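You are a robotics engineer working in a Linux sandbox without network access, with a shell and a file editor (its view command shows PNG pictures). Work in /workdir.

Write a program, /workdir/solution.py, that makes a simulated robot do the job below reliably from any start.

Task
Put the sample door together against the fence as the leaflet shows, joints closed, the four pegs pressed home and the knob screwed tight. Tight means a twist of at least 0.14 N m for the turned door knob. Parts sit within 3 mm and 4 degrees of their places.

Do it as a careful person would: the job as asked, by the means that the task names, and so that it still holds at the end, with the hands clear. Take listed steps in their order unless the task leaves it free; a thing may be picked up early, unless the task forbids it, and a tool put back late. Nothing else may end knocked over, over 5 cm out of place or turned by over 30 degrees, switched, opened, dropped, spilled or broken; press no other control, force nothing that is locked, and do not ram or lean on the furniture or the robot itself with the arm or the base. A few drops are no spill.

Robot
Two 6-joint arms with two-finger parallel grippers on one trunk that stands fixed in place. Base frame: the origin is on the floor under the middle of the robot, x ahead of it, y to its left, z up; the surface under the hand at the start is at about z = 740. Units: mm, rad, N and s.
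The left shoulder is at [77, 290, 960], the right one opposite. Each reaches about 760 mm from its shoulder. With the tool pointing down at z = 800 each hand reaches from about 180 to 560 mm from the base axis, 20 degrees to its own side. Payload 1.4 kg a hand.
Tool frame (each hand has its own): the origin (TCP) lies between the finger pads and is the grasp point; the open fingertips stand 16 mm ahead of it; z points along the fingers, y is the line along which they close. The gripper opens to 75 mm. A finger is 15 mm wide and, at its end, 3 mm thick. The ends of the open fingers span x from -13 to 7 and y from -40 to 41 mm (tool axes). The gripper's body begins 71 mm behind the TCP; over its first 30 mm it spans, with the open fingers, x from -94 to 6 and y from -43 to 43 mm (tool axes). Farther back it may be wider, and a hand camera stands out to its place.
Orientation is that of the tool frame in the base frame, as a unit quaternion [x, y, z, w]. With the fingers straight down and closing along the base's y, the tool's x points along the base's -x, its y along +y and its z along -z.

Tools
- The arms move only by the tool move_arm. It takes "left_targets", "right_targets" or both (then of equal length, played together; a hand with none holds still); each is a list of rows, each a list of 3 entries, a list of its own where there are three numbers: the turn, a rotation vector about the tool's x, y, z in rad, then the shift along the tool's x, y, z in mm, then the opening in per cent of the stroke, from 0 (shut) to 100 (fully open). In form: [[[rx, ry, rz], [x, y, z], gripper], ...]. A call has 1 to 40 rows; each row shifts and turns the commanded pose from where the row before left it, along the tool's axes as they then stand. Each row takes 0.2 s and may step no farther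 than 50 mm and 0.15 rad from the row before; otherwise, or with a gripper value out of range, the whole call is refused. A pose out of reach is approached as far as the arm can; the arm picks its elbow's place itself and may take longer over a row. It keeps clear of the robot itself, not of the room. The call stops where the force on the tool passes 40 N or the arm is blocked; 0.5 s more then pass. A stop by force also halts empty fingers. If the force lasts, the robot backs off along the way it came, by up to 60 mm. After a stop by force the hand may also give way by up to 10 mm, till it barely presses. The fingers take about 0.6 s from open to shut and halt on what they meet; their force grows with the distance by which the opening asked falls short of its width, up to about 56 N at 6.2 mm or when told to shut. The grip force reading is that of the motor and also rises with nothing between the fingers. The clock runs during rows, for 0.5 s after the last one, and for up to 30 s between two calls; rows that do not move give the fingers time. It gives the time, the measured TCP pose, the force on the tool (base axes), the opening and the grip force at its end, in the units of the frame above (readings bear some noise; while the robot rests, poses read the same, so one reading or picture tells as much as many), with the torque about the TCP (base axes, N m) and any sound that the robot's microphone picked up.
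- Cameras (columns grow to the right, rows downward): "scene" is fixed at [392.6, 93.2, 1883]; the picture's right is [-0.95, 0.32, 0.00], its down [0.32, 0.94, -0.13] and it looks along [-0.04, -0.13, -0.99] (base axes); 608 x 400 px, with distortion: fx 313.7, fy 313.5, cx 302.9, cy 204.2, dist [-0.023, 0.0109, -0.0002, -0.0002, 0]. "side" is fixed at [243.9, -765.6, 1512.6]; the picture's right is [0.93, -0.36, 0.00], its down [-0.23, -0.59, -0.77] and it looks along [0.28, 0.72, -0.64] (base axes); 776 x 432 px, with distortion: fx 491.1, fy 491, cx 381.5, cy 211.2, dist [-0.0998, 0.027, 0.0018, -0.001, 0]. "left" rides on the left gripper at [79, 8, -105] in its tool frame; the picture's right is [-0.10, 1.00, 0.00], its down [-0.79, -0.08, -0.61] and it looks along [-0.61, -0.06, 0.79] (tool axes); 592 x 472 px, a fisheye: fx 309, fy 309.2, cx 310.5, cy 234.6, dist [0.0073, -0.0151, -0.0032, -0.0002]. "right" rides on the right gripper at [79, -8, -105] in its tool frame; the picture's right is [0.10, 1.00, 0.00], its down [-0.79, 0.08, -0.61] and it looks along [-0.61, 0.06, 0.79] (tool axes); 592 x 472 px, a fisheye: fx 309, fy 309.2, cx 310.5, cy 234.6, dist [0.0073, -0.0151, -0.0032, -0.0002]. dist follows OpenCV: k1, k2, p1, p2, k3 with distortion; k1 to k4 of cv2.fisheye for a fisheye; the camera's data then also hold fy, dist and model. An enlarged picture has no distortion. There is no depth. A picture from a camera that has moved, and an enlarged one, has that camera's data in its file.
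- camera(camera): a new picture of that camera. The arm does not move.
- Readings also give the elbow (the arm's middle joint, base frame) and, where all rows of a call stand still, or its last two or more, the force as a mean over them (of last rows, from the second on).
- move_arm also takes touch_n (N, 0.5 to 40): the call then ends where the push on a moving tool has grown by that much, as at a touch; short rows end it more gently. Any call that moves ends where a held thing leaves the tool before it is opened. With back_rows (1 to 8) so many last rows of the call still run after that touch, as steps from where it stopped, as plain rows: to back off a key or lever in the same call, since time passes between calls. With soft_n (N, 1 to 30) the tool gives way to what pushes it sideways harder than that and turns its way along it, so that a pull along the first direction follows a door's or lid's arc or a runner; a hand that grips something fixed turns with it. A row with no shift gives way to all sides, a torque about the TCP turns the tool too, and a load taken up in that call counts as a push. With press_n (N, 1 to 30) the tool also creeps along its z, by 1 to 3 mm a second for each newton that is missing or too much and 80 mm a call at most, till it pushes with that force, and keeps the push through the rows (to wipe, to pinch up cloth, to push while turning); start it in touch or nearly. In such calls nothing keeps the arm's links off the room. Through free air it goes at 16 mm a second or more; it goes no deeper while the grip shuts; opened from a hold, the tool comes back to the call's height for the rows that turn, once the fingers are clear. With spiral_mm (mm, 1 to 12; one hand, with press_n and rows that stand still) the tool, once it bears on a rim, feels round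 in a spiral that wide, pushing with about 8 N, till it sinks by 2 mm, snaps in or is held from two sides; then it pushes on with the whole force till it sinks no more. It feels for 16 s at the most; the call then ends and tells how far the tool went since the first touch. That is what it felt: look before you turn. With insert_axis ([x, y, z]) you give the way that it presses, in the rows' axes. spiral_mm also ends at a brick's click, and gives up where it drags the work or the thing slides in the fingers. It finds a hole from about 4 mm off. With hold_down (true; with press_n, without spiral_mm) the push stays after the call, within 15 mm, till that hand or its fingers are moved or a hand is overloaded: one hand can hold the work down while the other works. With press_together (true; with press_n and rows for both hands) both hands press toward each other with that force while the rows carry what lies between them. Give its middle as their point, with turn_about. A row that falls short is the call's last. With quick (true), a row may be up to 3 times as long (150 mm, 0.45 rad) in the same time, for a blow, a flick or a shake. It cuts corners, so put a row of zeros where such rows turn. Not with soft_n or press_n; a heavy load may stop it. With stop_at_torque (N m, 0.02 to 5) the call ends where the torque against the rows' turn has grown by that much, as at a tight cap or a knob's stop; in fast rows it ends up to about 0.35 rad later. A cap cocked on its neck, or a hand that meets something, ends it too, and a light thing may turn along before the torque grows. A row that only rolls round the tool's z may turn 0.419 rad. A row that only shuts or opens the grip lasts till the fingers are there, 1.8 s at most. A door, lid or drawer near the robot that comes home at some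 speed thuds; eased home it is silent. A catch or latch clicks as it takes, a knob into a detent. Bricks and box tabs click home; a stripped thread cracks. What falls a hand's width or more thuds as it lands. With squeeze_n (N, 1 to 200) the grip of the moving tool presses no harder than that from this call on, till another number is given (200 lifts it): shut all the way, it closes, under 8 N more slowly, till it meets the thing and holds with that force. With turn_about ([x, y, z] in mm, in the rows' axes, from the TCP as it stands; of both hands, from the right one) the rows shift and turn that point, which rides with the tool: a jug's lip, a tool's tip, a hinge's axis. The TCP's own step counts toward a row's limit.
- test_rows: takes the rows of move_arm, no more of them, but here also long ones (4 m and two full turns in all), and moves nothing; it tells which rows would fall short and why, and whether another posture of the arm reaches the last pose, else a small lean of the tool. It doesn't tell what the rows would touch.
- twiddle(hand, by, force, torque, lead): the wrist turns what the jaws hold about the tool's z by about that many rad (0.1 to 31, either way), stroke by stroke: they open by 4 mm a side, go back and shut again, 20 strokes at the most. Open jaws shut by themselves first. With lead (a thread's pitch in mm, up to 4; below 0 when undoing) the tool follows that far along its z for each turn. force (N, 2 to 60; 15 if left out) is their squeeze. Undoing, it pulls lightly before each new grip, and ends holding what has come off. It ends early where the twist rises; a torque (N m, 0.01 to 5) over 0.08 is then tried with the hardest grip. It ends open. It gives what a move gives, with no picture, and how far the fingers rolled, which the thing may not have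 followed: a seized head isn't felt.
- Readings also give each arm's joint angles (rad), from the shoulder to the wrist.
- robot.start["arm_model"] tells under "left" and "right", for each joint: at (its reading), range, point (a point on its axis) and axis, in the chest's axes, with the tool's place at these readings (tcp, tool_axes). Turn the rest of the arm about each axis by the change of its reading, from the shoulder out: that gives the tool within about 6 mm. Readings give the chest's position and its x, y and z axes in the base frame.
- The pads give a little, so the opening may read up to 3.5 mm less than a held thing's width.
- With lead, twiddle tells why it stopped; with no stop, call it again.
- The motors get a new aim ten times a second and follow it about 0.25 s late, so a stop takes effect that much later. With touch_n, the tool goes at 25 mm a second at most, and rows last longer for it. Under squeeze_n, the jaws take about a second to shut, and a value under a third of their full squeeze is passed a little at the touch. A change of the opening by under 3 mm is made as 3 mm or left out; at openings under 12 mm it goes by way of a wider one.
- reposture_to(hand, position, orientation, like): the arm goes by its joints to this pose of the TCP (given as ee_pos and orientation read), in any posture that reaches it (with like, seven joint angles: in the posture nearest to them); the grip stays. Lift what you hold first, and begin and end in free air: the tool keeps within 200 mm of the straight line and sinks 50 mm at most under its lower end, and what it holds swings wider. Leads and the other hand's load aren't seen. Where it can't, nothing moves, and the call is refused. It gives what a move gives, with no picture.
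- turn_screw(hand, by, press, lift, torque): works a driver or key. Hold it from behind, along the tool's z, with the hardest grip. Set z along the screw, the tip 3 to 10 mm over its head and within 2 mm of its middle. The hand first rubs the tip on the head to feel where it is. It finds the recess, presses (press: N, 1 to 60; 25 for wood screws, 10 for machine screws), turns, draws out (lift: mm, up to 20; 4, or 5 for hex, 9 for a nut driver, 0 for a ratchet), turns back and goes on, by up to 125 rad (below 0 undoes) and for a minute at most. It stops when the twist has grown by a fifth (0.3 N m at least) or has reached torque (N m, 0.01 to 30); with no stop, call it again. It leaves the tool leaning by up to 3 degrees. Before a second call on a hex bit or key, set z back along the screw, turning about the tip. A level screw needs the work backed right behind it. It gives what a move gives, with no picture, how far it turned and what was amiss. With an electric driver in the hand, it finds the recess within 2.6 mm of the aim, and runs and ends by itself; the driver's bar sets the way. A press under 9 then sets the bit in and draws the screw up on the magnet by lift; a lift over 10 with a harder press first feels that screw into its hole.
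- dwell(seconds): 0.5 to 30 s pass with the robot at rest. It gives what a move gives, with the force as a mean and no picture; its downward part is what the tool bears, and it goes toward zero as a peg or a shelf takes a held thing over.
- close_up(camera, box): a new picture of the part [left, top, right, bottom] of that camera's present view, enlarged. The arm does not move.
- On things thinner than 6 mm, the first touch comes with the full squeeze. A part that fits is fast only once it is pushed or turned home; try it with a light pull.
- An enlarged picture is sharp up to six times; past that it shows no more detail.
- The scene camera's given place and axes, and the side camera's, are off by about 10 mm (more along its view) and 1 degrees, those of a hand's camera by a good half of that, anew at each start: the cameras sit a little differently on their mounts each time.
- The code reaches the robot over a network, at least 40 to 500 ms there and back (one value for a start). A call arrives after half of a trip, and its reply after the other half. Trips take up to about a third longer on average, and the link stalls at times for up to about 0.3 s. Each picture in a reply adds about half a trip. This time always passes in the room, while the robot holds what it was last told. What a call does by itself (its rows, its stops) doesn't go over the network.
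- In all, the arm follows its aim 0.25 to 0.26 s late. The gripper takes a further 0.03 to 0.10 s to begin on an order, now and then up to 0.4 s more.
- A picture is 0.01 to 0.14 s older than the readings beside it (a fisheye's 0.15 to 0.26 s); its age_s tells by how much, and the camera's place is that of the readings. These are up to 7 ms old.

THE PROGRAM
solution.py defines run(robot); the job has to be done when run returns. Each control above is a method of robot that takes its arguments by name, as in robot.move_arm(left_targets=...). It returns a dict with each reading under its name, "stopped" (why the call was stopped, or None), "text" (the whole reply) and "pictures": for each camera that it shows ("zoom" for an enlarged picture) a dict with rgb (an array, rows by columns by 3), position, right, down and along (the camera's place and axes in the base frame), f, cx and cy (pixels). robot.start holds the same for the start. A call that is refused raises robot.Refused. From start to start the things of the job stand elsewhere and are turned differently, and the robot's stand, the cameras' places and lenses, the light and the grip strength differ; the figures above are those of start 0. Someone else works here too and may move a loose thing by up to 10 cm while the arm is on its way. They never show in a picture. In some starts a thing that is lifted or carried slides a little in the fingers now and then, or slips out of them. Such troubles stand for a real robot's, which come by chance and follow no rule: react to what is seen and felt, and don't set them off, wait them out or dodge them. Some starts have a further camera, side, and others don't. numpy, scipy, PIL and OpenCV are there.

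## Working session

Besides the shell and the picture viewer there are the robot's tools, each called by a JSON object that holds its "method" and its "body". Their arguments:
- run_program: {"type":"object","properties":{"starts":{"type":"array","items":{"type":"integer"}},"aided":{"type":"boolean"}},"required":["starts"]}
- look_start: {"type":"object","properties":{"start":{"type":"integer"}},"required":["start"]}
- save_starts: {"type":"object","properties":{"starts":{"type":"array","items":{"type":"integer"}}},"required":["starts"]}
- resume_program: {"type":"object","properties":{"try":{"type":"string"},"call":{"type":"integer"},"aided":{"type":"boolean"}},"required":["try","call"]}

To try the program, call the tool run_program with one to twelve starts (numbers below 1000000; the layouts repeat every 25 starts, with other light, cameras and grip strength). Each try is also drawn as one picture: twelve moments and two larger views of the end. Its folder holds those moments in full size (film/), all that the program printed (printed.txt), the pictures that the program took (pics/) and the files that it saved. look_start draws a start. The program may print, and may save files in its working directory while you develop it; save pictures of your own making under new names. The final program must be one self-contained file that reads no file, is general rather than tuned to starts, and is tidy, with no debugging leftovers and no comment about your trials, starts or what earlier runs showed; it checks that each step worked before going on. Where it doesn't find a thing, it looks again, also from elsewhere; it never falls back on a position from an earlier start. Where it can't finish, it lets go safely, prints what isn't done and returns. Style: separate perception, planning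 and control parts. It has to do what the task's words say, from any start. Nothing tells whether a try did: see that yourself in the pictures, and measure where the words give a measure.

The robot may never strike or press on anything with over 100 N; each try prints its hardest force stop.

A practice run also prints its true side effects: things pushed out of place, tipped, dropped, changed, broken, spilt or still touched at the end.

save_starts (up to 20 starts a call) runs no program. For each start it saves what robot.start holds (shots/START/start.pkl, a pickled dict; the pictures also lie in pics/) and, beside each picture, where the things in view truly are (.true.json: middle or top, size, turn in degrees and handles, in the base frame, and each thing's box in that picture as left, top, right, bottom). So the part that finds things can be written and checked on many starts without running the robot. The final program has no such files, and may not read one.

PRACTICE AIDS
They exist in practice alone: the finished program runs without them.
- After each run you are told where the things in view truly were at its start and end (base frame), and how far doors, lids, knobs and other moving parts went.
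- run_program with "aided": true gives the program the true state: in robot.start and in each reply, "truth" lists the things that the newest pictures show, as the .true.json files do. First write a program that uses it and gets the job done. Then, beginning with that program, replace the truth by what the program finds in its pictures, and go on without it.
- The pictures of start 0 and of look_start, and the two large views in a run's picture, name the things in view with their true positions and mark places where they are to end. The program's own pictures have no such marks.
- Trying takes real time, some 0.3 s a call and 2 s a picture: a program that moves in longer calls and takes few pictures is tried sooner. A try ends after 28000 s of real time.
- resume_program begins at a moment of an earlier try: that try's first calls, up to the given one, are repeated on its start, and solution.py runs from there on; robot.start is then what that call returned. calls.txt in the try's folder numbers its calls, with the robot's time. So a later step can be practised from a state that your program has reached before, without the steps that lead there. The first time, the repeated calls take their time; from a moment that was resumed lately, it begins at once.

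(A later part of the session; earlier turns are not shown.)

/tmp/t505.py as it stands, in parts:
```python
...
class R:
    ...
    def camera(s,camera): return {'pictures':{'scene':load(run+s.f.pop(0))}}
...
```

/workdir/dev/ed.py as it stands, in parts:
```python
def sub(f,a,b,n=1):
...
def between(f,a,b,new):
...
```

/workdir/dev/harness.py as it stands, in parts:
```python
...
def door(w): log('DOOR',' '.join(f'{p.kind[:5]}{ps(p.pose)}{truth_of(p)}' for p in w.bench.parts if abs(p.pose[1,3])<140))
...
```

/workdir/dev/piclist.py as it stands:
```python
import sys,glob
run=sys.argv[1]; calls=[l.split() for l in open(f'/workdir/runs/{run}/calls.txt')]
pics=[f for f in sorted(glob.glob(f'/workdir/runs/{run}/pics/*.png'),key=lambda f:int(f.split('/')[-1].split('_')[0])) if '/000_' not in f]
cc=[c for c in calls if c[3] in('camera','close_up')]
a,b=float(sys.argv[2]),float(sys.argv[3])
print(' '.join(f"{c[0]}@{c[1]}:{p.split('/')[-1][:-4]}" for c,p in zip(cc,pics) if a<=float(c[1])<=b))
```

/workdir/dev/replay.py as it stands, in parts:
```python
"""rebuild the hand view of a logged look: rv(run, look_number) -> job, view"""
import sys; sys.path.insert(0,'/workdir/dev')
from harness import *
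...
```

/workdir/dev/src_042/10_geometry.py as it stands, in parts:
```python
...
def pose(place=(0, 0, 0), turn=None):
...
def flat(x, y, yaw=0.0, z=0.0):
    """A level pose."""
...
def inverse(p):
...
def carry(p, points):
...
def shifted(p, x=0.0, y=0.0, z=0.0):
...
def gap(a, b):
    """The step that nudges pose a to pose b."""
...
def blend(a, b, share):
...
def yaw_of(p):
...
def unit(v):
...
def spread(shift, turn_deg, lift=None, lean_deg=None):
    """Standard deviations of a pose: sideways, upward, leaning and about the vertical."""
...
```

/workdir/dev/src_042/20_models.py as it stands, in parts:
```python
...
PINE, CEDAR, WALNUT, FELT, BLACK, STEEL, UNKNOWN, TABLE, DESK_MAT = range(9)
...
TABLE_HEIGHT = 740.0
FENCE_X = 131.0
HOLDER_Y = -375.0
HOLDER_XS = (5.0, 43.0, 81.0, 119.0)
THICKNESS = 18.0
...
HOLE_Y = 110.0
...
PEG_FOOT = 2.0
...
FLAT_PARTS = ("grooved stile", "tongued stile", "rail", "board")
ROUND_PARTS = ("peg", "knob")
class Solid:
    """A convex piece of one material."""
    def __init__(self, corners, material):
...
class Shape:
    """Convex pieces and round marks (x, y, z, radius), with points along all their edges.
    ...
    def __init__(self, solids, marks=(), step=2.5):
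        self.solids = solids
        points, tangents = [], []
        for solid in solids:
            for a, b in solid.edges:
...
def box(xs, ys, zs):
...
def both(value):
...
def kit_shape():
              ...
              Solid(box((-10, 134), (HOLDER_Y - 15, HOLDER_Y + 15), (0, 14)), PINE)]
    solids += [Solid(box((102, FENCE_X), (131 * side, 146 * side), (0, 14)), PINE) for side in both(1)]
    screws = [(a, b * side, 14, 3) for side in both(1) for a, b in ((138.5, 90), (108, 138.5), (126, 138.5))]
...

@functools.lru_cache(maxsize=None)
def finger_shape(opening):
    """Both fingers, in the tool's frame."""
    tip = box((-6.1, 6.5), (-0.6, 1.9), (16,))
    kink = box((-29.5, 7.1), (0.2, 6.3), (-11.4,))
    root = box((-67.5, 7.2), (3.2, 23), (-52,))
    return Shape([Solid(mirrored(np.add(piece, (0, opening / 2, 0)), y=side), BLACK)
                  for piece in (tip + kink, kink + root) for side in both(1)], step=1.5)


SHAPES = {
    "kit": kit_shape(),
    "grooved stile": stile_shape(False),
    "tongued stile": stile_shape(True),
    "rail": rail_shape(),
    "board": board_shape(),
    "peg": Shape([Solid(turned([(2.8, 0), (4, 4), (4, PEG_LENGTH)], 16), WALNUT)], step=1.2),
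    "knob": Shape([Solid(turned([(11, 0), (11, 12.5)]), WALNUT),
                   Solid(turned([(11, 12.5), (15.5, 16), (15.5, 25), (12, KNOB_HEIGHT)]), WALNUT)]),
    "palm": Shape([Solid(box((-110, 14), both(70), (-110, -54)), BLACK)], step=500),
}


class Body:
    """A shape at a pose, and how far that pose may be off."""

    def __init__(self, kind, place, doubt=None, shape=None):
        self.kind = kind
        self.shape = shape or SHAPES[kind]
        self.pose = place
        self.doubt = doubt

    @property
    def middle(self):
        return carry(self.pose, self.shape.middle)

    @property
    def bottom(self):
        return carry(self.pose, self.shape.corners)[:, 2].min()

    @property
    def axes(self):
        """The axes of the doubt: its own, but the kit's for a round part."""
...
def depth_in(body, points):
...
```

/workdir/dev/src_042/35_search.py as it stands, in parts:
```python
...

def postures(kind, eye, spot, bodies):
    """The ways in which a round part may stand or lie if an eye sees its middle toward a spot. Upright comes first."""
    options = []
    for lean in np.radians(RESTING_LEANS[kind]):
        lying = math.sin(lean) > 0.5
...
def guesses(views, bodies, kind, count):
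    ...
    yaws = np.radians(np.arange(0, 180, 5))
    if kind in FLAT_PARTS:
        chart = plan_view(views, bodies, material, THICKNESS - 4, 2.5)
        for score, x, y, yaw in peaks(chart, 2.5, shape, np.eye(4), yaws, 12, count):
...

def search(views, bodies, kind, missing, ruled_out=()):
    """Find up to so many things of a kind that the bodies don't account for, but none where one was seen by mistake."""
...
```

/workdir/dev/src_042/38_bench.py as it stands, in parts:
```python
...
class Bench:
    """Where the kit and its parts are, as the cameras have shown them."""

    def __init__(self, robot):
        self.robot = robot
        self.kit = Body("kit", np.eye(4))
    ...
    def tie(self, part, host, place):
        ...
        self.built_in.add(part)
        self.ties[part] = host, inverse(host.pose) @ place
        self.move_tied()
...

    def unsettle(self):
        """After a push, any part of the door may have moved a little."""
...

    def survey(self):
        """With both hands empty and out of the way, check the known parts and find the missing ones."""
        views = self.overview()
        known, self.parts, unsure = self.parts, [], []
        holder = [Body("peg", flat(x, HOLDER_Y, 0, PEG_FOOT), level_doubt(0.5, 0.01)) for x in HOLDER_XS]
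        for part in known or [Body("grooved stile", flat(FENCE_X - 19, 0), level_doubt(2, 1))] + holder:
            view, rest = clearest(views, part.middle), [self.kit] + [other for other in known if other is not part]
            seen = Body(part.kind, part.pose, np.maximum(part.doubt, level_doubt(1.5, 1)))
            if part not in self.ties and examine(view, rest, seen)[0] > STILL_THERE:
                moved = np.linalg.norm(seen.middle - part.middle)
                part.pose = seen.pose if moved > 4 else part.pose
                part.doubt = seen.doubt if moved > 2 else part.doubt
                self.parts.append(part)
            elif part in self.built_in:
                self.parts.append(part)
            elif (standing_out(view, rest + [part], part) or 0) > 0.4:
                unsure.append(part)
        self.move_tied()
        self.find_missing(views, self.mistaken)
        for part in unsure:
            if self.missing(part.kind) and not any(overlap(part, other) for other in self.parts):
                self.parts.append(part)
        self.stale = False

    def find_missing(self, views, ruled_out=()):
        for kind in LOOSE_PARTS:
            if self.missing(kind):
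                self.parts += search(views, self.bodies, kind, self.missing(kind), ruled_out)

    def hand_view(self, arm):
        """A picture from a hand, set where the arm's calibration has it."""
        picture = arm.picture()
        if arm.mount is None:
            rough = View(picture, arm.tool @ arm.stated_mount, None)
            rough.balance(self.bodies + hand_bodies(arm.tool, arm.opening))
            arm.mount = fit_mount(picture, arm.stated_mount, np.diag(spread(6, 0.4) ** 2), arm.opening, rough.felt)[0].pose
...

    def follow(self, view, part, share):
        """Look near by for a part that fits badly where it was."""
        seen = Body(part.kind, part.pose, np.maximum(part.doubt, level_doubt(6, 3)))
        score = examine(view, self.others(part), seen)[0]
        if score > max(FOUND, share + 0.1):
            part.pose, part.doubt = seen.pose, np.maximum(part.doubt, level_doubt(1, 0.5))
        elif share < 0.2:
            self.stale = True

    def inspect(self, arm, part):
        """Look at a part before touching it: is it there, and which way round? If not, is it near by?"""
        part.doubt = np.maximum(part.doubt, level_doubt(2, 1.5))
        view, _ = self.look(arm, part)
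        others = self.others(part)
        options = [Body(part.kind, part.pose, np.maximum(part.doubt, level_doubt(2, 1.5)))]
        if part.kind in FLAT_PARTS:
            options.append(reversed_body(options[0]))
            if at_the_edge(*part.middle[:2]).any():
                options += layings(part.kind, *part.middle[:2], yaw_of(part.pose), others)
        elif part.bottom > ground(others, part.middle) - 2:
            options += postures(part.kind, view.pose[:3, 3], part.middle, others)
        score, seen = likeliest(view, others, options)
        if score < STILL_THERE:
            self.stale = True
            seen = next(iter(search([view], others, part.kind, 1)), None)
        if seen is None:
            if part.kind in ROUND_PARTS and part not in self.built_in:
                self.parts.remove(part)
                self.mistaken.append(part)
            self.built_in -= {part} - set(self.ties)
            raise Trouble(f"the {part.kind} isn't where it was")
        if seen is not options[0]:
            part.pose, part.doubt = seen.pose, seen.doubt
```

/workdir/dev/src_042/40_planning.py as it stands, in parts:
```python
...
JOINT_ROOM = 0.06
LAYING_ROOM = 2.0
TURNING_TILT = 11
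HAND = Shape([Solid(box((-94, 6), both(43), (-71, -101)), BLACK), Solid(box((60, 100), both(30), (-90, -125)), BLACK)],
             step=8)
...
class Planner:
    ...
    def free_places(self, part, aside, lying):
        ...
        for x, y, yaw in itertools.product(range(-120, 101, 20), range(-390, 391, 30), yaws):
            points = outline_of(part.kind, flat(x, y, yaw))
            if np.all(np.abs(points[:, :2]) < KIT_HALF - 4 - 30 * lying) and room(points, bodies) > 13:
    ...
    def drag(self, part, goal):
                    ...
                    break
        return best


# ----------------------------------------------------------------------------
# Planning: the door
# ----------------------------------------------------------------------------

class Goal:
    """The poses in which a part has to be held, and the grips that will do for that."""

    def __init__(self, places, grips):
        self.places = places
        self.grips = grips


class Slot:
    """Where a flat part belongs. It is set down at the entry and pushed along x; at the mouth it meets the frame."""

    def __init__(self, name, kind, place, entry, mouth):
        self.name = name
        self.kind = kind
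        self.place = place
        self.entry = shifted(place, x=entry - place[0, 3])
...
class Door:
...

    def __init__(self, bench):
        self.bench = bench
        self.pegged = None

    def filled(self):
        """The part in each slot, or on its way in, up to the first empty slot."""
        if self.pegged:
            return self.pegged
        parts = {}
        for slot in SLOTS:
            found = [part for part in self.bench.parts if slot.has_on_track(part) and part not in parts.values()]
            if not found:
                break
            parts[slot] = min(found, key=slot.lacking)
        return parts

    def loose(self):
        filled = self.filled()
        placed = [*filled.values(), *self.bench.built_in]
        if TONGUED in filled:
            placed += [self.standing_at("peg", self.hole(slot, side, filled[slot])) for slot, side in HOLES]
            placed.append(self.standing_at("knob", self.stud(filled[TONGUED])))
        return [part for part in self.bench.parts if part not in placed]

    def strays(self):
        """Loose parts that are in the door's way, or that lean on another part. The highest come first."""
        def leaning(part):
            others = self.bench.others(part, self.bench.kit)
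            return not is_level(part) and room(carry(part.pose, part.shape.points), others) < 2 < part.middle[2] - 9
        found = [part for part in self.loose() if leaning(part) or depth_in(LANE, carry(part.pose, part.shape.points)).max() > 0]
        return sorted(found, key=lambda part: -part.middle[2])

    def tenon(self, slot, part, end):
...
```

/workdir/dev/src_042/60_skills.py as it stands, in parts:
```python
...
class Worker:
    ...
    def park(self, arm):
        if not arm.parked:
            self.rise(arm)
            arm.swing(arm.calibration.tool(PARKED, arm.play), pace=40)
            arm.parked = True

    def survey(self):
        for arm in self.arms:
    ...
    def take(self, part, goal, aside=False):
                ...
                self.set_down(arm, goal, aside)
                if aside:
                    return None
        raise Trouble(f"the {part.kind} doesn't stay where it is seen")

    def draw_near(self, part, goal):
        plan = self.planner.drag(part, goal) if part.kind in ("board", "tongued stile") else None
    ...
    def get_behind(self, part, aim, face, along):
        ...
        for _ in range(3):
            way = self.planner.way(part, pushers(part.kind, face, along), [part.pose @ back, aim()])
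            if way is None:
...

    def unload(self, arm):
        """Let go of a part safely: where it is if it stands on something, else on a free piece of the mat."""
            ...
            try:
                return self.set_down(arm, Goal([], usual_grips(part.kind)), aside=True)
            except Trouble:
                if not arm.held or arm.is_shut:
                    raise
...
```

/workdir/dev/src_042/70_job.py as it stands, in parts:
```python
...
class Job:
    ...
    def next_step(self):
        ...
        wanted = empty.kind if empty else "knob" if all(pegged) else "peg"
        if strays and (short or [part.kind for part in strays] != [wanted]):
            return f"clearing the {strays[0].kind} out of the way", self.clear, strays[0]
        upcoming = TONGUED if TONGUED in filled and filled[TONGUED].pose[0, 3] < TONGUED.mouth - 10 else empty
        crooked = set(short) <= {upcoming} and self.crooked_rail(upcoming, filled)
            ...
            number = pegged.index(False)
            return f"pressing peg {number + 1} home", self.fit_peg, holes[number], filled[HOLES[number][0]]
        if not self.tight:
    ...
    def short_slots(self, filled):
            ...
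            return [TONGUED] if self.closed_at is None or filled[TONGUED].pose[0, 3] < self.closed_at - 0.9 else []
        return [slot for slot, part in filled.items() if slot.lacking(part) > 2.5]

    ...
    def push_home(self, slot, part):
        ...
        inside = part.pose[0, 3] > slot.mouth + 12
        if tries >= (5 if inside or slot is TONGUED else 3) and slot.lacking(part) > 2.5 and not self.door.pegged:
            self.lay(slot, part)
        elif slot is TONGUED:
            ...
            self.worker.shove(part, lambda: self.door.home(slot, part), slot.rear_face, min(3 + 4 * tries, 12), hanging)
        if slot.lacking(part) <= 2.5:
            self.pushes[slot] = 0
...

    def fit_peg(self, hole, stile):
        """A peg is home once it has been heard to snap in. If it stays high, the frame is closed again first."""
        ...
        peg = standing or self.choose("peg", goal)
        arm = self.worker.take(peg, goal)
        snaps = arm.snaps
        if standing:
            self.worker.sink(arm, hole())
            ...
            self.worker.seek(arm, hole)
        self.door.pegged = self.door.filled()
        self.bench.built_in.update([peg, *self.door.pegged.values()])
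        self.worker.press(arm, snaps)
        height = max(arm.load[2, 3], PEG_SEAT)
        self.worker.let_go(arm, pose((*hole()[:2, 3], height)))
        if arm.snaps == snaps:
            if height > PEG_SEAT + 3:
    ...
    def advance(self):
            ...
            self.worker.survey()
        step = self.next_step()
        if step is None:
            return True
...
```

```bash
cd /workdir
cat dev/ed.py; grep -n "\.frame\b" src/*.py | cut -c1-140; grep -n "outline_of\|pushers(\|built_in\|pegged" src/*.py | cut -c1-60 | tr '\n' ';'
```

```text
def sub(f,a,b,n=1):
    f='/workdir/'+f; s=open(f).read(); assert s.count(a)>=1,(f,a); open(f,'w').write(s.replace(a,b) if n==0 else s.replace(a,b,n))
def between(f,a,b,new):
    f='/workdir/'+f; s=open(f).read(); i=s.index(a); j=s.index(b,i) if b else len(s); open(f,'w').write(s[:i]+new+s[j:])
src/38_bench.py:34:        self.frame = LIKELY_KIT
src/38_bench.py:70:        whole = find_kit(picture, self.frame)
src/38_bench.py:73:        self.frame = stated_pose(picture) @ inverse(whole.pose)
src/38_bench.py:79:            place = inverse(self.frame) @ stated_pose(picture)
src/60_skills.py:31:            arm.calibration = Calibration(arm.chain, self.bench.frame)
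src/60_skills.py:91:            arm.calibration = Calibration(arm.chain, self.bench.frame)
src/38_bench.py:31:        self.built_in = set();src/38_bench.py:53:        self.built_in.add(part);src/38_bench.py:100:            elif part in self.built_in:;src/38_bench.py:208:            if part.kind in ROUND_PARTS ;src/38_bench.py:211:            self.built_in -= {part} - se;src/40_planning.py:138:def pushers(kind, face, along=0):;src/40_planning.py:193:def outline_of(kind, place):;src/40_planning.py:256:            points = outline_of(part.;src/40_planning.py:332:            points = outline_of(part.;src/40_planning.py:391:        self.pegged = None;src/40_planning.py:395:        if self.pegged:;src/40_planning.py:396:            return self.pegged;src/40_planning.py:407:        placed = [*filled.values(), *;src/60_skills.py:245:            way = self.planner.way(part;src/70_job.py:29:        pegged = [self.door.standing_at("pe;src/70_job.py:30:        wanted = empty.kind if empty else ";src/70_job.py:45:        if not all(pegged):;src/70_job.py:46:            number = pegged.index(False);src/70_job.py:108:        if tries >= (5 if inside or slot i;src/70_job.py:158:        self.door.pegged = self.door.fille;src/70_job.py:159:        self.bench.built_in.update([peg, *;src/70_job.py:179:        self.bench.built_in.add(knob);
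```

```bash
cd /workdir && cat > /tmp/e1.py <<'E'
import sys; sys.path.insert(0,'/workdir/dev')
from ed import *
M='src/20_models.py'; S='src/35_search.py'; B='src/38_bench.py'; P='src/40_planning.py'; K='src/60_skills.py'; J='src/70_job.py'
sub(M,"FENCE_X = 131.0\n","FENCE_X = 131.0\nSTOP_X = 102.0\n")
sub(M,"box((102, FENCE_X)","box((STOP_X, FENCE_X)")
sub(M,"        self.solids = solids\n","        self.solids = solids\n        self.marks = marks\n")
sub(M,'''@functools.lru_cache(maxsize=None)
def finger_shape''','''def joined_shape(places):
    """One shape for several bodies, each at its place."""
    solids = [Solid(carry(place, solid.corners), solid.material)
              for body, place in places.items() for solid in body.shape.solids]
    return Shape(solids, [(*carry(place, mark[:3]), mark[3]) for body, place in places.items() for mark in body.shape.marks])


@functools.lru_cache(maxsize=None)
def finger_shape''')
sub(M,'''        self.doubt = doubt

    @property
    def middle''','''        self.doubt = doubt

    def copy(self, least_doubt):
        return Body(self.kind, self.pose, np.maximum(self.doubt, least_doubt), self.shape)

    @property
    def middle''')
# search
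sub(S,'''def postures(kind, eye, spot, bodies):
    """The ways in which a round part may stand or lie if an eye sees its middle toward a spot. Upright comes first."""
    options = []
''','''def pegs_in_holder():
    return [Body("peg", flat(x, HOLDER_Y, 0, PEG_FOOT), level_doubt(0.5, 0.01)) for x in HOLDER_XS]


def postures(kind, eye, spot, bodies):
    """The ways in which a round part may stand or lie if an eye sees its middle toward a spot. Upright comes first."""
    options = [peg for peg in pegs_in_holder() if kind == "peg" and not any(overlap(peg, other) for other in bodies[1:])
               and np.linalg.norm(np.cross(unit(spot - eye), peg.middle - eye)) < 18]
''')
sub(S,'''def search(views,''','''def search_frame(views, bodies, frame):
    """The joined parts as one body: where they were if they show plainly there, else where they show best."""
    def rating(body):
        return *examine(clearest(views, body.middle), bodies, body), body

    rated = [rating(frame.copy(level_doubt(2, 1)))]
    if rated[0][0] < PLAIN:
        chart = sum(plan_view(views, bodies, material, THICKNESS - 4, 2.5) for material in (PINE, CEDAR))
        centred = pose(-frame.shape.middle * (1, 1, 0))
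        for _, x, y, yaw in peaks(chart, 2.5, frame.shape, centred, np.radians(np.arange(-90, 91, 3)), 12, 4):
            rated.append(rating(Body("frame", flat(x, y, yaw) @ centred, level_doubt(4, 2), frame.shape)))
    score, _, body = max(rated, key=lambda entry: entry[0] + 0.1 * (entry is rated[0]))
    return body if score > FOUND else frame


def search(views,''')
# bench
sub(B,"self.built_in = set()","self.built_in = {}")
sub(B,"self.frame","self.kit_pose",0); sub(K,"self.bench.frame","self.bench.kit_pose",0)
sub(B,'''    """Where the kit and its parts are, as the cameras have shown them."""''','''    """Where the kit and its parts are, as the cameras have shown them.

    The parts that are built in, each with its place in the finished door, make up the frame.
    """''')
sub(B,'''        self.built_in.add(part)
        self.ties[part]''','''        self.ties[part]''')
sub(B,'''    def unsettle(self):''','''    def release(self, part):
        """A part no longer counts as built in, and neither do those that came after it."""
        members = list(self.built_in)
        for member in members[members.index(part):] if part in members else ():
            del self.built_in[member]
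            self.ties.pop(member, None)

    def frame(self):
        """All that is built in as one body. Its pose tells how far it is off its place."""
        stile, place = next(iter(self.built_in.items()))
        return Body("frame", stile.pose @ inverse(place), level_doubt(1.5, 1), joined_shape(self.built_in))

    def move_frame(self, frame, tolerance):
        """Put each part that is built in where the frame has it, unless it is about there already."""
        for part, place in self.built_in.items():
            there = frame.pose @ shifted(place, z=part.pose[2, 3] - place[2, 3])
            if np.any(np.abs(gap(part.pose, there)) > tolerance):
                part.pose, part.doubt = there, np.maximum(part.doubt, level_doubt(1.5, 1))
        self.move_tied()

    def find_frame(self, views):
        if self.built_in:
            self.move_frame(search_frame(views, self.others(*self.built_in), self.frame()), spread(5, 4))

    @contextlib.contextmanager
    def frame_as_one(self):
        """For a while, the frame stands in for its parts."""
        frame = self.frame()
        self.parts = [part for part in self.parts if part not in self.built_in] + [frame]
        try:
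            yield frame
        finally:
            self.parts = [part for part in self.parts if part is not frame] + list(self.built_in)
            self.move_frame(frame, 0)

    def unsettle(self):''')
between(B,"    def survey(self):","    def hand_view(",'''    def survey(self):
        """With both hands empty and out of the way, check the known parts and find the missing ones."""
        views = self.overview()
        self.find_frame(views)
        known, self.parts, unsure = self.parts or [Body("grooved stile", flat(FENCE_X - 19, 0), level_doubt(2, 1))], [], []
        pegged = any(part.kind == "peg" for part in self.built_in)
        for part in known:
            view, rest = clearest(views, part.middle), [self.kit] + [other for other in known if other is not part]
            seen = part.copy(level_doubt(1.5, 1))
            if part in self.ties or pegged and part in self.built_in:
                self.parts.append(part)
            elif examine(view, rest, seen)[0] > STILL_THERE:
                moved = np.linalg.norm(seen.middle - part.middle)
                part.pose = seen.pose if moved > 4 and part not in self.built_in else part.pose
                part.doubt = seen.doubt if moved > 2 else part.doubt
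                self.parts.append(part)
            elif (standing_out(view, rest + [part], part) or 0) > 0.4:
                (self.parts if part in self.built_in else unsure).append(part)
            else:
                self.release(part)
        self.find_missing(views, self.mistaken)
        for part in unsure:
            if self.missing(part.kind) and not any(overlap(part, other) for other in self.parts):
                self.parts.append(part)
        self.stale = False

    def find_missing(self, views, ruled_out=()):
        for peg in pegs_in_holder():
            if self.missing("peg") and not any(overlap(peg, other) for other in [*self.parts, *ruled_out]):
                self.parts += [peg] * bool(examine(clearest(views, peg.middle), self.bodies, peg.copy(0))[0] > STILL_THERE)
        for kind in LOOSE_PARTS:
            if self.missing(kind):
                self.parts += search(views, self.bodies, kind, self.missing(kind), ruled_out)

''')
between(B,"    def follow(self",None,'''    def follow(self, view, part, share):
        """Look near by for a part that fits badly where it was. One that is built in can't have gone far by itself."""
        seen = part.copy(level_doubt(6, 3))
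        score = examine(view, self.others(part), seen)[0]
        plausible = part not in self.built_in or np.linalg.norm(seen.middle - part.middle) < 5
        if plausible and score > max(FOUND, share + 0.1):
            part.pose, part.doubt = seen.pose, np.maximum(part.doubt, level_doubt(1, 0.5))
        elif share < 0.2:
            self.stale = True
            if part in self.built_in and part.kind in FLAT_PARTS:
                raise Trouble("the frame isn't where it was")

    def inspect(self, arm, part):
        """Look at a part before touching it: is it there, and which way round? If not, is it near by?"""
        part.doubt = np.maximum(part.doubt, level_doubt(2, 1.5))
        view, _ = self.look(arm, part)
        others = self.others(part)
        loose = part.kind in LOOSE_PARTS and part not in self.built_in
        options = [part.copy(level_doubt(2, 1.5))]
        if loose and part.kind in FLAT_PARTS:
            options.append(reversed_body(options[0]))
            if at_the_edge(*part.middle[:2]).any():
                options += layings(part.kind, *part.middle[:2], yaw_of(part.pose), others)
        elif loose:
            options += postures(part.kind, view.pose[:3, 3], part.middle, others) * (not self.is_sunk(part))
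        score, seen = likeliest(view, others, options)
        if score < STILL_THERE:
            self.stale = True
            seen = next(iter(search([view], others, part.kind, 1)), None) if loose else None
        if seen is None:
            if loose and part.kind in ROUND_PARTS:
                self.parts.remove(part)
                self.mistaken.append(part)
            elif part.kind in ROUND_PARTS:
                self.release(part)
            raise Trouble(f"the {part.kind} isn't where it was")
        if seen is not options[0]:
            part.pose, part.doubt = seen.pose, seen.doubt

    def is_sunk(self, part):
        """Whether a round part stands in a hole or on the stud."""
        return bool(part.bottom < ground(self.others(part), part.middle) - 2)
''')
sub(B,'''        elif loose:
            options += postures(part.kind, view.pose[:3, 3], part.middle, others) * (not self.is_sunk(part))
''','''        elif loose and part.bottom > ground(others, part.middle) - 2:
            options += postures(part.kind, view.pose[:3, 3], part.middle, others)
''')
between(B,"\n    def is_sunk",None,"")
# planning
between(P,"@functools.lru_cache(maxsize=None)\ndef pushers","@functools.lru_cache(maxsize=None)\ndef tenon_grips",'''@functools.lru_cache(maxsize=None)
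def pushers(shape, face, along=0):
    """Ways to set the fingers against the side of a flat thing that faces along (x, y), so far along that side.

    They are wide open on a long side that faces along x, nearly shut on a rail's line and shut on a side toward y.
    """
    part = Body("part", np.eye(4), shape=shape)
    if face[1]:
        spot, opening, tilts = (along, 0), 0.0, (0, 10, 20, 30, 40, 47)
    elif shape is SHAPES["rail"] or abs(along) >= HOLE_Y:
        spot, opening, tilts = (0, along or 1), 12.0, (10, 16, 22, 28, 35, 42)
    else:
        spot, opening, tilts = (0, along), STROKE, (0, 5, 10, 15, 20, 25, 32, 40, 47)
    outward = np.array([*face, 0.0])
    grips = []
    for yaw, tilt in itertools.product((0, math.pi), np.radians(tilts)):
        ahead = 12 * math.tan(tilt) * math.cos(yaw) * abs(face[1])
        tool = pointing(spot[0] + ahead, spot[1], 4.5, yaw, tilt)
        fingers = carry(tool, finger_shape(opening).points)
        fingers, away = fingers[fingers[:, 2] < THICKNESS], np.max(shape.corners @ outward) + 30
        for step, count in ((4, 75), (0.2, 21)):
            touching = depth_in(part, fingers + (away - step * np.arange(count))[:, None, None] * outward).max(axis=1) > 0
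            away -= step * (touching.argmax() - 1)
        if touching.any():
            away += FINGER_BACKS * abs(face[1]) - 0.2
            grips.append(Grip(shifted(tool, *away * outward), opening, 3 * (tilt - 0.55 + 0.3 * abs(face[1])) ** 2, room=0))
    return grips


def footing(shape):
    """The middle of a flat thing's sole, and the mean square of the sole's distance from there."""
    sole = shape.points[shape.points[:, 2] < 0.1, :2]
    return sole.mean(axis=0), sole.var(axis=0).sum()


def slides(frame):
    """Pushes on the frame: the face, how far along it, and the step that friction lets the frame take in its own axes.

    A push through the middle of its sole shifts it, and one near a corner turns it too.
    """
    middle, inertia = footing(frame.shape)
    for face, way in itertools.product(((-1, 0), (1, 0), (0, -1), (0, 1)), (7, 12, 20, 30, 45)):
        centre = middle[abs(face[0])]
        for along in (round(centre), *(both(HOLE_Y) if face[0] else (-40, 60, 105))):
            lever = along - centre
            shift = way / (1 + lever ** 2 / inertia)
            turn = shift * lever * (face[0] - face[1]) / inertia
            step = flat(*middle, turn / 2) @ flat(*np.multiply(face, -shift), turn / 2) @ flat(*-middle)
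            yield face, along, step


''')
sub(P,'''def outline_of(kind, place):
    """Points round a part, at a height where they meet the other things on the mat."""
    return carry(place, SHAPES[kind].points''','''def outline_of(part, place):
    """Points round a part, at a height where they meet the other things on the mat."""
    return carry(place, part.shape.points''')
sub(P,"outline_of(part.kind, ","outline_of(part, ",0)
sub(P,"    if kind in FLAT_PARTS:\n        return levelled(place)","    if kind not in ROUND_PARTS:\n        return levelled(place)")
sub(P,'''        return best


# ----''','''        return best

    def can_push(self, part, face, along, place):
        return self.way(part, pushers(part.shape, face, along), [part.pose @ flat(*np.multiply(face, 6)), place])

    def slide(self, frame):
        """The push that brings the frame best in line with the stops, without meeting anything."""
        middle, bodies = np.r_[footing(frame.shape)[0], 0], self.bench.others(frame)
        least = min(room(outline_of(frame, frame.pose), bodies) - 0.3, 3)

        def cost(step):
            x, y, _ = carry(frame.pose @ step, middle) - middle
            return math.hypot(0.3 * (x + 50), y, 180 * yaw_of(frame.pose @ step))
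        for face, along, step in sorted(slides(frame), key=lambda push: cost(push[2])):
            places = [frame.pose @ blend(np.eye(4), step, share) for share in (0.5, 1)]
            if all(room(outline_of(frame, place), bodies) > least for place in places):
                if self.can_push(frame, face, along, places[-1]):
                    return face, along, step
        return None


# ----''')
between(P,'''    def __init__(self, bench):
        self.bench = bench
        self.pegged = None''',"    def loose(self):",'''    def __init__(self, bench):
        self.bench = bench

    @property
    def is_pegged(self):
        return any(part.kind == "peg" for part in self.bench.built_in)

    def built(self):
        """The parts that are built in, by their slots."""
        return {slot: part for slot in SLOTS for part, place in self.bench.built_in.items() if np.all(place == slot.place)}

    def is_astray(self):
        """Whether the frame has left its place between the stops."""
        return any(not slot.has_on_track(part) or slot is GROOVED and slot.lacking(part) > 12
                   for slot, part in self.built().items())

    def filled(self):
        """The part in each slot, or on its way in, up to the first empty slot."""
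        parts = self.built()
        for slot in () if self.is_astray() else (slot for slot in SLOTS if slot not in parts):
            found = [part for part in self.bench.parts if slot.has_on_track(part) and part not in parts.values()]
            if not found:
                break
            parts[slot] = min(found, key=slot.lacking)
        return parts

    def note_progress(self):
        """The parts that have come home, one after the other, are built in."""
        for slot, part in itertools.takewhile(lambda pair: pair[0].lacking(pair[1]) <= HOME, self.filled().items()):
            self.bench.built_in[part] = slot.place

''')
sub(P,"LAYING_ROOM = 2.0\n","LAYING_ROOM = 2.0\nHOME = 2.5\n")
# skills
sub(K,'''            way = self.planner.way(part, pushers(part.kind, face, along), [part.pose @ back, aim()])''','''            way = self.planner.can_push(part, face, along, aim())''')
sub(K,'''                if aside:
                    return None
        raise''','''                if aside:
                    return None
            elif aside:
                return None
        raise''')
sub(K,'''            try:
                return self.set_down(arm, Goal([], usual_grips(part.kind)), aside=True)
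''','''            try:
                self.rise(arm)
                self.take_bearings(arm)
                return self.set_down(arm, Goal([], usual_grips(part.kind)), aside=True)
''')
sub(K,'''    def unload(self, arm):''','''    def take_bearings(self, arm):
        """Look through a hand's camera. If that doesn't show what it should, see where the frame has gone."""
        try:
            self.bench.look(arm)
        except Trouble:
            self.bench.find_frame(self.bench.overview())

    def unload(self, arm):''')
# job
sub(J,'''        if strays and (short or [part.kind''','''        astray = self.door.is_astray()
        if strays and (short or astray or [part.kind''')
sub(J,'''        upcoming = TONGUED if''','''        if astray:
            return "bringing the frame back to the fence", self.bring_back
        upcoming = TONGUED if''')
sub(J,"slot.lacking(part) > 2.5]","slot.lacking(part) > HOME]")
sub(J,'''slot.lacking(part) > 2.5 and not self.door.pegged:
            self.lay(slot, part)''','''slot.lacking(part) > HOME and not self.door.is_pegged:
            self.bench.release(part)
            self.lay(slot, part)''')
sub(J,"if slot.lacking(part) <= 2.5:","if slot.lacking(part) <= HOME:")
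sub(J,'''    def fit_peg(self''','''    def bring_back(self):
        """Push the frame in line with the stops, and then between them to the fence."""
        self.worker.survey()
        if self.door.is_astray():
            self.closed_at = None
            with self.bench.frame_as_one() as frame:
                if not any(self.push_frame(frame) for _ in range(16)):
                    raise Trouble("it doesn't go in between the stops")

    def push_frame(self, frame):
        """Give the frame its next push, and tell if that was the last.

        If only one end has got in, it is pushed over to its stop, which leaves room for the other end.
        """
        def off_line():
            return carry(frame.pose, (FENCE_X, 0, 0))[1]
        planner = self.worker.planner
        inside = carry(frame.pose, [(FENCE_X, y, 0) for y in both(130)])[:, 0] > STOP_X + 1.5
        if abs(off_line()) > 6 or abs(yaw_of(frame.pose)) > (0.12 if inside.any() else 0.04):
            push = planner.slide(frame)
            if push is None:
                raise Trouble("no hand can push it the right way")
            self.worker.shove(frame, lambda: frame.pose @ push[2], push[0], along=push[1])
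            return False
        if inside.sum() == 1:
            side = 1 if inside[1] else -1
            along = next((x for x in (105, 60) if planner.can_push(frame, (0, -side), x, frame.pose)), 20)
            self.worker.inch(frame, lambda: shifted(frame.pose, y=1.6 * side - off_line()), (0, -side), along)
        x, force = (0, 8.0) if inside.all() else (STOP_X + 8 - FENCE_X, 0.0)
        self.worker.shove(frame, lambda: flat(x, off_line()), (-1, 0), force, round(footing(frame.shape)[0][1]))
        return inside.all()

    def fit_peg(self''')
sub(J,"def fit_peg(self, hole, stile):","def fit_peg(self, hole, stile, home):")
sub(J,"self.fit_peg, holes[number], filled[HOLES[number][0]]","self.fit_peg, holes[number], filled[HOLES[number][0]], self.door.hole(*HOLES[number])")
sub(J,'''        arm = self.worker.take(peg, goal)
''','''        arm = self.worker.take(peg, goal)
        self.bench.release(peg)
''')
sub(J,'''        self.door.pegged = self.door.filled()
        self.bench.built_in.update([peg, *self.door.pegged.values()])
        self.worker.press(arm, snaps)
        height = max(arm.load[2, 3], PEG_SEAT)
''','''        self.worker.press(arm, snaps)
        height = max(arm.load[2, 3], PEG_SEAT)
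        self.bench.built_in[peg] = raised(home, height - THICKNESS)
''')
sub(J,"        self.bench.built_in.add(knob)\n","        self.bench.built_in[knob] = raised(self.door.stud(), -KNOB_SEAT)\n".replace("raised(self.door.stud(), -KNOB_SEAT)","raised(TONGUED.place, THICKNESS)"))
sub(J,'''        step = self.next_step()
        if step is None:''','''        self.door.note_progress()
        step = self.next_step()
        if step is None:''')
E
python3 /tmp/e1.py && python3 -c "
import sys; sys.path.insert(0,'dev')
from lib import *
import importlib.util,time
old={}
for f in sorted(__import__('glob').glob('dev/src_042/*.py')): exec(open(f).read(),old)
for k,face,al in [('rail',(-1,0),0),('rail',(1,0),0),('board',(-1,0),55),('board',(1,0),0),('tongued stile',(0,1),0),('tongued stile',(-1,0),80),('grooved stile',(-1,0),0)]:
    t=time.time(); a=pushers(SHAPES[k],face,al); t=time.time()-t; b=old['pushers'](k,face,al)
    print(k,face,len(a),len(b),max(np.abs(x.tool-y.tool).max() for x,y in zip(a,b)).round(3),round(t,2))
"
```

```text
rail (-1, 0) 12 12 0.0 0.05
rail (1, 0) 12 12 0.0 0.05
board (-1, 0) 18 18 0.0 0.06
board (1, 0) 18 18 0.0 0.06
tongued stile (0, 1) 12 12 0.0 0.08
tongued stile (-1, 0) 18 18 0.0 0.12
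grooved stile (-1, 0) 18 18 0.0 0.07
```

```bash
cd /workdir && wc -l src/* && cat dev/harness.py && cat dev/sol_full.py && ls dev runs | head -120
```

```text
    14 src/00_head.py
    84 src/10_geometry.py
   234 src/20_models.py
   436 src/30_vision.py
   254 src/35_search.py
   261 src/38_bench.py
   540 src/40_planning.py
   499 src/50_arm.py
   471 src/60_skills.py
   262 src/70_job.py
  3055 total
"""dev: logging hooks. use: from harness import *; hook(robot)"""
import sys; sys.path.insert(0,'/workdir/dev')
import lib
from lib import *
import traceback,os
class G: n=0; K=None; truth=[]; f=None; robot=None; calls=0; t=0; pics=True; stop=None
def log(*a):
    if G.f is None: G.f=open('log.txt','w')
    print(f'[{G.calls}]',*a,file=G.f); G.f.flush()
def v(x,n=1): return '('+' '.join(f'{a:.{n}f}' for a in np.ravel(x))+')'
def ps(P): return v([*P[:3,3],np.degrees(yaw_of(P)),np.degrees(lean_of(P))])
def ts(T): return v([*T[:3,3],np.degrees(heading(T)),np.degrees(np.arccos(np.clip(-T[2,2],-1,1)))])
def es(e): return v(np.r_[e[:3],np.degrees(e[3:])])
class Logged:
    def __init__(s,r): s._r=r; s.start=r.start; s.Refused=r.Refused
    def __getattr__(s,name):
        f=getattr(s._r,name)
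        def call(**k):
            out=f(**k); G.calls+=1; G.t=out.get('t',G.t)
            if 'truth' in out and out.get('pictures'): G.truth=out['truth']
            opts={a:b for a,b in k.items() if 'targets' not in a}
            opts.pop('squeeze_n',0)
            if out.get('stopped') or (name not in('camera','close_up') and opts): log(name,opts,'STOP:',out.get('stopped'),[(a,b) for a,b in out.items() if not any(a.startswith(p) for p in('left_','right_','chest','text','truth','pictures','stopped','left joints','right joints'))])
            elif any('heard' in a or 'sound' in a or 'reach' in a for a in out): log(name,[(a,b) for a,b in out.items() if 'heard' in a or 'sound' in a or 'reach' in a])
            return out
        return call
def truth_of(part):
    if G.K is None: return ''
    c=[t for t in G.truth if KINDS.get(t['name'])==part.kind]
    if not c: return 'T?'
    t=min(c,key=lambda t:np.linalg.norm(carry(inverse(G.K),t['centre'])-part.middle))
    return 'T'+v([*(carry(inverse(G.K),t['centre'])-part.middle),wrap(np.radians(t['yaw']+(-90 if part.kind=='tongued stile' else 90)))*57.3,t['tilt']])
def trace(cls,name,show):
    f=getattr(cls,name)
    def g(self,*a,**k):
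        n=G.calls
        try: r=f(self,*a,**k)
        except Trouble as e: log(name,'TROUBLE',e); raise
        s=show(self,r,G.calls-n,*a,**k)
        if s is not None: log(name,s)
        return r
    setattr(cls,name,g)
def show_look(b,r,n,arm,*unsure):
    view,fit=r; G.n+=1
    if G.pics: cv2.imwrite(f'v{G.n:03d}.jpg',draw(view,b.bodies+view.riders,1.5),[1,80])
    d=gap(arm.calibration.camera,view.pose); tool=view.pose@inverse(arm.mount); d=gap(arm.calibration.camera@inverse(arm.mount),tool)
    s=f'#{G.n} {arm.side[0]} {ts(tool)} sh {fit.share:.2f}/{fit.count} d{es(d)} n{n}'
    for p in list(unsure)+([arm.held] if arm.held else []): s+=f' | {p.kind[:7]} {ps(p.pose)} {fit.shares.get(p,-1):.2f}/{fit.counts.get(p,0)} {truth_of(p)}'
    low=[f'{p.kind[:5]}{v(p.pose[:2,3],0)}{fit.shares[p]:.2f}/{fit.counts[p]}' for p in b.parts if fit.counts.get(p,0)>100 and fit.shares[p]<.4]
    return s+(' LOW '+' '.join(low) if low else '')
RAW=[]
def door(w): log('DOOR',' '.join(f'{p.kind[:5]}{ps(p.pose)}{truth_of(p)}' for p in w.bench.parts if abs(p.pose[1,3])<140))
def hook(robot):
    if 'truth' in robot.start:
        k=[t for t in robot.start['truth'] if 'kit' in t['name']]
        if k: G.K=flat(*k[0]['centre'][:2],0,757)
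    trace(Bench,'look',show_look)
    trace(Bench,'survey',lambda b,r,n:' '.join(f'{p.kind[:7]}{ps(p.pose)}' for p in b.parts))
    trace(Bench,'inspect',lambda b,r,n,arm,p:f'{p.kind} {ps(p.pose)}')
    trace(Arm,'settle',lambda a,r,n,T,tol,point=(0,0,0),**k:f'{n}x left {es(a.error(T,point))}' if n else None)
    trace(Arm,'line',lambda a,r,n,T,*x,**k:f'{ts(T)} err {es(a.error(T))} F{v(a.reply[a.side+"_wrist_force"])}'+(f' load {ps(a.load)}' if a.held else '')+(f' f{v(x[1],0)}' if len(x)>1 and np.any(x[1]) else ''))
    trace(Arm,'push',lambda a,r,n,q,f,p:f'f{v(f,0)} F{v(a.reply[a.side+"_wrist_force"])} load {ps(a.load)}')
    trace(Arm,'thrust',lambda a,r,n,q,f0,f,p:f'f{v(f,0)} F{v(a.reply[a.side+"_wrist_force"])} load {ps(a.load)}')
    trace(Arm,'dip',lambda a,r,n,d,p:f'{d:.1f} -> {ps(a.load) if a.held else ts(a.tool)}')
    trace(Arm,'orbit',lambda a,r,n,s0,c,ang,*x,**k:f'{np.degrees(ang):.0f} -> {ts(a.tool)} lag{v(np.degrees(a.command-a.joints-a.lag.lead(a.joints,0)))} tw {a.twist:.2f} M{v(a.reply[a.side+"_torque"],2)} F{v(a.reply[a.side+"_wrist_force"])} w{a.opening} g{a.reply[a.side+"_gripper_force"]}'+(f' load {ps(a.load)}' if a.held else ''))
    trace(Arm,'swing',lambda a,r,n,T,*x,**k:f'{a.side[0]} {ts(T)} err {es(a.error(T))}')
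    trace(Worker,'pick',lambda w,r,n,arm,p,g:f'{p.kind} opening {arm.opening} force {arm.reply[arm.side+"_gripper_force"]}')
    trace(Planner,'fetch',lambda w,r,n,p,*a:f'{p.kind} '+(f'{r[0].side} grip {ts(r[1].tool)} open {r[1].opening:.0f} final {r[2]}' if r else 'None'))
    trace(Seeker,'missed',lambda s,r,n,o:f'{v(o,2)} next {v(s.best(),2)}')
    run0=Arm.run; raw=open('raw.txt','w'); dg=lambda x:v(np.degrees(x),2)
    def run(a,path,force=None,point=TIP):
        q0=a.joints
        try: run0(a,path,force,point)
        finally: print(f'[{G.calls}]',a.side[0],len(path),'q',v(np.degrees(a.joints),1),'want',dg(path[-1]-q0),'miss',dg(a.joints-path[-1]),'lag',dg(a.command-a.joints),'bias',dg(a.lag.lead(a.joints,0)),'M',v(a.reply[a.side+'_torque'],2),'F',v(a.reply[a.side+'_wrist_force']),'el',v(a.reply[a.side+'_elbow'],0),'' if force is None else 'touch',file=raw,flush=True)
    Arm.run=run
    adv=Job.advance
    def advance(j):
        if not j.bench.stale:
            G.step=getattr(G,'step',0)+1; st=j.next_step(); checkpoint(j,f'{G.calls}'); log('=====',st and st[0],f't={G.t:.0f} real={time.time()-G.t0:.0f}')
            if G.stop and G.stop(j,st): raise KeyError('stop')
        return adv(j)
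    Job.advance=advance; G.t0=time.time()
    G.robot=Logged(robot); return G.robot
def guarded(f,robot):
    t=time.time()
    try: f(hook(robot))
    except Exception: log(traceback.format_exc()); print(traceback.format_exc()[-900:])
    print('real %.0f s, cpu %.0f s, looks %d'%(time.time()-t,time.process_time(),G.n))

class _P(pickle.Pickler):
    def persistent_id(s,o): return 'robot' if isinstance(o,Logged) else None
class _U(pickle.Unpickler):
    def persistent_load(s,i): return G.robot
def checkpoint(w,name):
    with open(f'cp_{name}.pkl','wb') as f: _P(f).dump((w,G.calls,G.K,G.n))
    door(w)
def restore(path):
    w,G.calls,G.K,G.n=_U(open('/workdir/runs/'+path,'rb')).load()
    b=w.bench; N={s.name:s for s in SLOTS}
    if getattr(w.door,'pegged',None): w.door.pegged={N[k.name]:p for k,p in w.door.pegged.items()}
    w.pushes=collections.Counter({N[k.name]:p for k,p in w.pushes.items()})
    if not hasattr(w,'silent'): w.silent=collections.Counter()
    for a in w.worker.arms: a.snaps=getattr(a,'snaps',0)
    for p in w.bench.parts+[a.held for a in w.worker.arms if a.held]: p.shape=SHAPES[p.kind]
    b.kit.shape=SHAPES['kit']
    if not hasattr(b,'mistaken'): b.mistaken=[]
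    if not hasattr(w,'begun'): w.begun=set()
    if not hasattr(b,'ties'):
        b.ties={}; b.built_in=set(); w.door.pegged=None; w.tight=False; f=w.door.filled()
        for sl in BOARDS:
            if sl in f and sl.lacking(f[sl])<3: b.tie(f[sl],f[GROOVED],f[GROOVED].pose@inverse(GROOVED.place)@sl.place)
        for sl,sd in HOLES if b.fastened else ():
            h=w.door.hole(sl,sd,f[sl]); p=w.door.standing_at('peg',h)
            if p in b.fastened: b.tie(p,f[sl],raised(h,-15)); w.door.pegged=f; b.built_in.update(f.values())
    return w
def pick_cp(robot,*paths):
    """the checkpoint whose time matches this resume"""
    def t(p):
        run,n=p.split(':'); return next(float(l.split()[1]) for l in open(f'/workdir/runs/{run}/calls.txt') if l.split()[0]==n)
    p=min(paths,key=lambda p:abs(t(p)-robot.start['t'])); return p.replace(':','/cp_')+'.pkl'
import sys; sys.path.insert(0,'/workdir/dev')
from harness import *
def go(robot):
    G.stop=lambda j,st: G.calls>1350
    Job(robot).run()
def run(robot): guarded(go, robot)
dev:
__pycache__
bundle.py
cases.py
core0.py
crop.py
devlog.py
doorhist.py
ed.py
exp_press.py
explib.py
finger.py
finger2.py
harness.py
jumps.py
kin.py
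lagdata.py
lagfit.py
lib.py
mont.py
ortho.py
piclist.py
plan_test.py
plot.py
replay.py
show.sh
sol_full.py
solution_043.py
src_039
src_041
src_042
t1.py
t2.py
t3.py
t4.py
t5.py
t6.py
t7.py
t_fallen.py
t_hand.py
t_inspect.py
t_kit.py
t_peg.py
t_rev.py
t_search.py
t_survey.py

runs:
002_start1
004_start0
005_start11
006_start11
007_start11
007_start36
008_start11
009_start11
011_start12
012_start1
012_start13
012_start15
012_start5
012_start6
012_start8
013_start11
014_start11
015_start11
016_start11
017_start11
018_start11
019_start11
020_start9
021_start14
021_start3
021_start9
022_start14
022_start3
022_start9
023_start3
024_start14
025_start11
025_start3
025_start9
026_start11
027_start9
028_start9
029_start9
030_start9
031_start0
031_start11
031_start12
031_start15
031_start3
031_start8
032_start9
033_start11
034_start11
035_start11
036_start11
037_start101
037_start102
037_start103
037_start104
037_start105
037_start106
037_start108
037_start112
037_start113
037_start115
037_start119
037_start123
038_start123
039_start104
039_start108
039_start112
039_start207
039_start210
039_start216
039_start217
039_start218
039_start220
```

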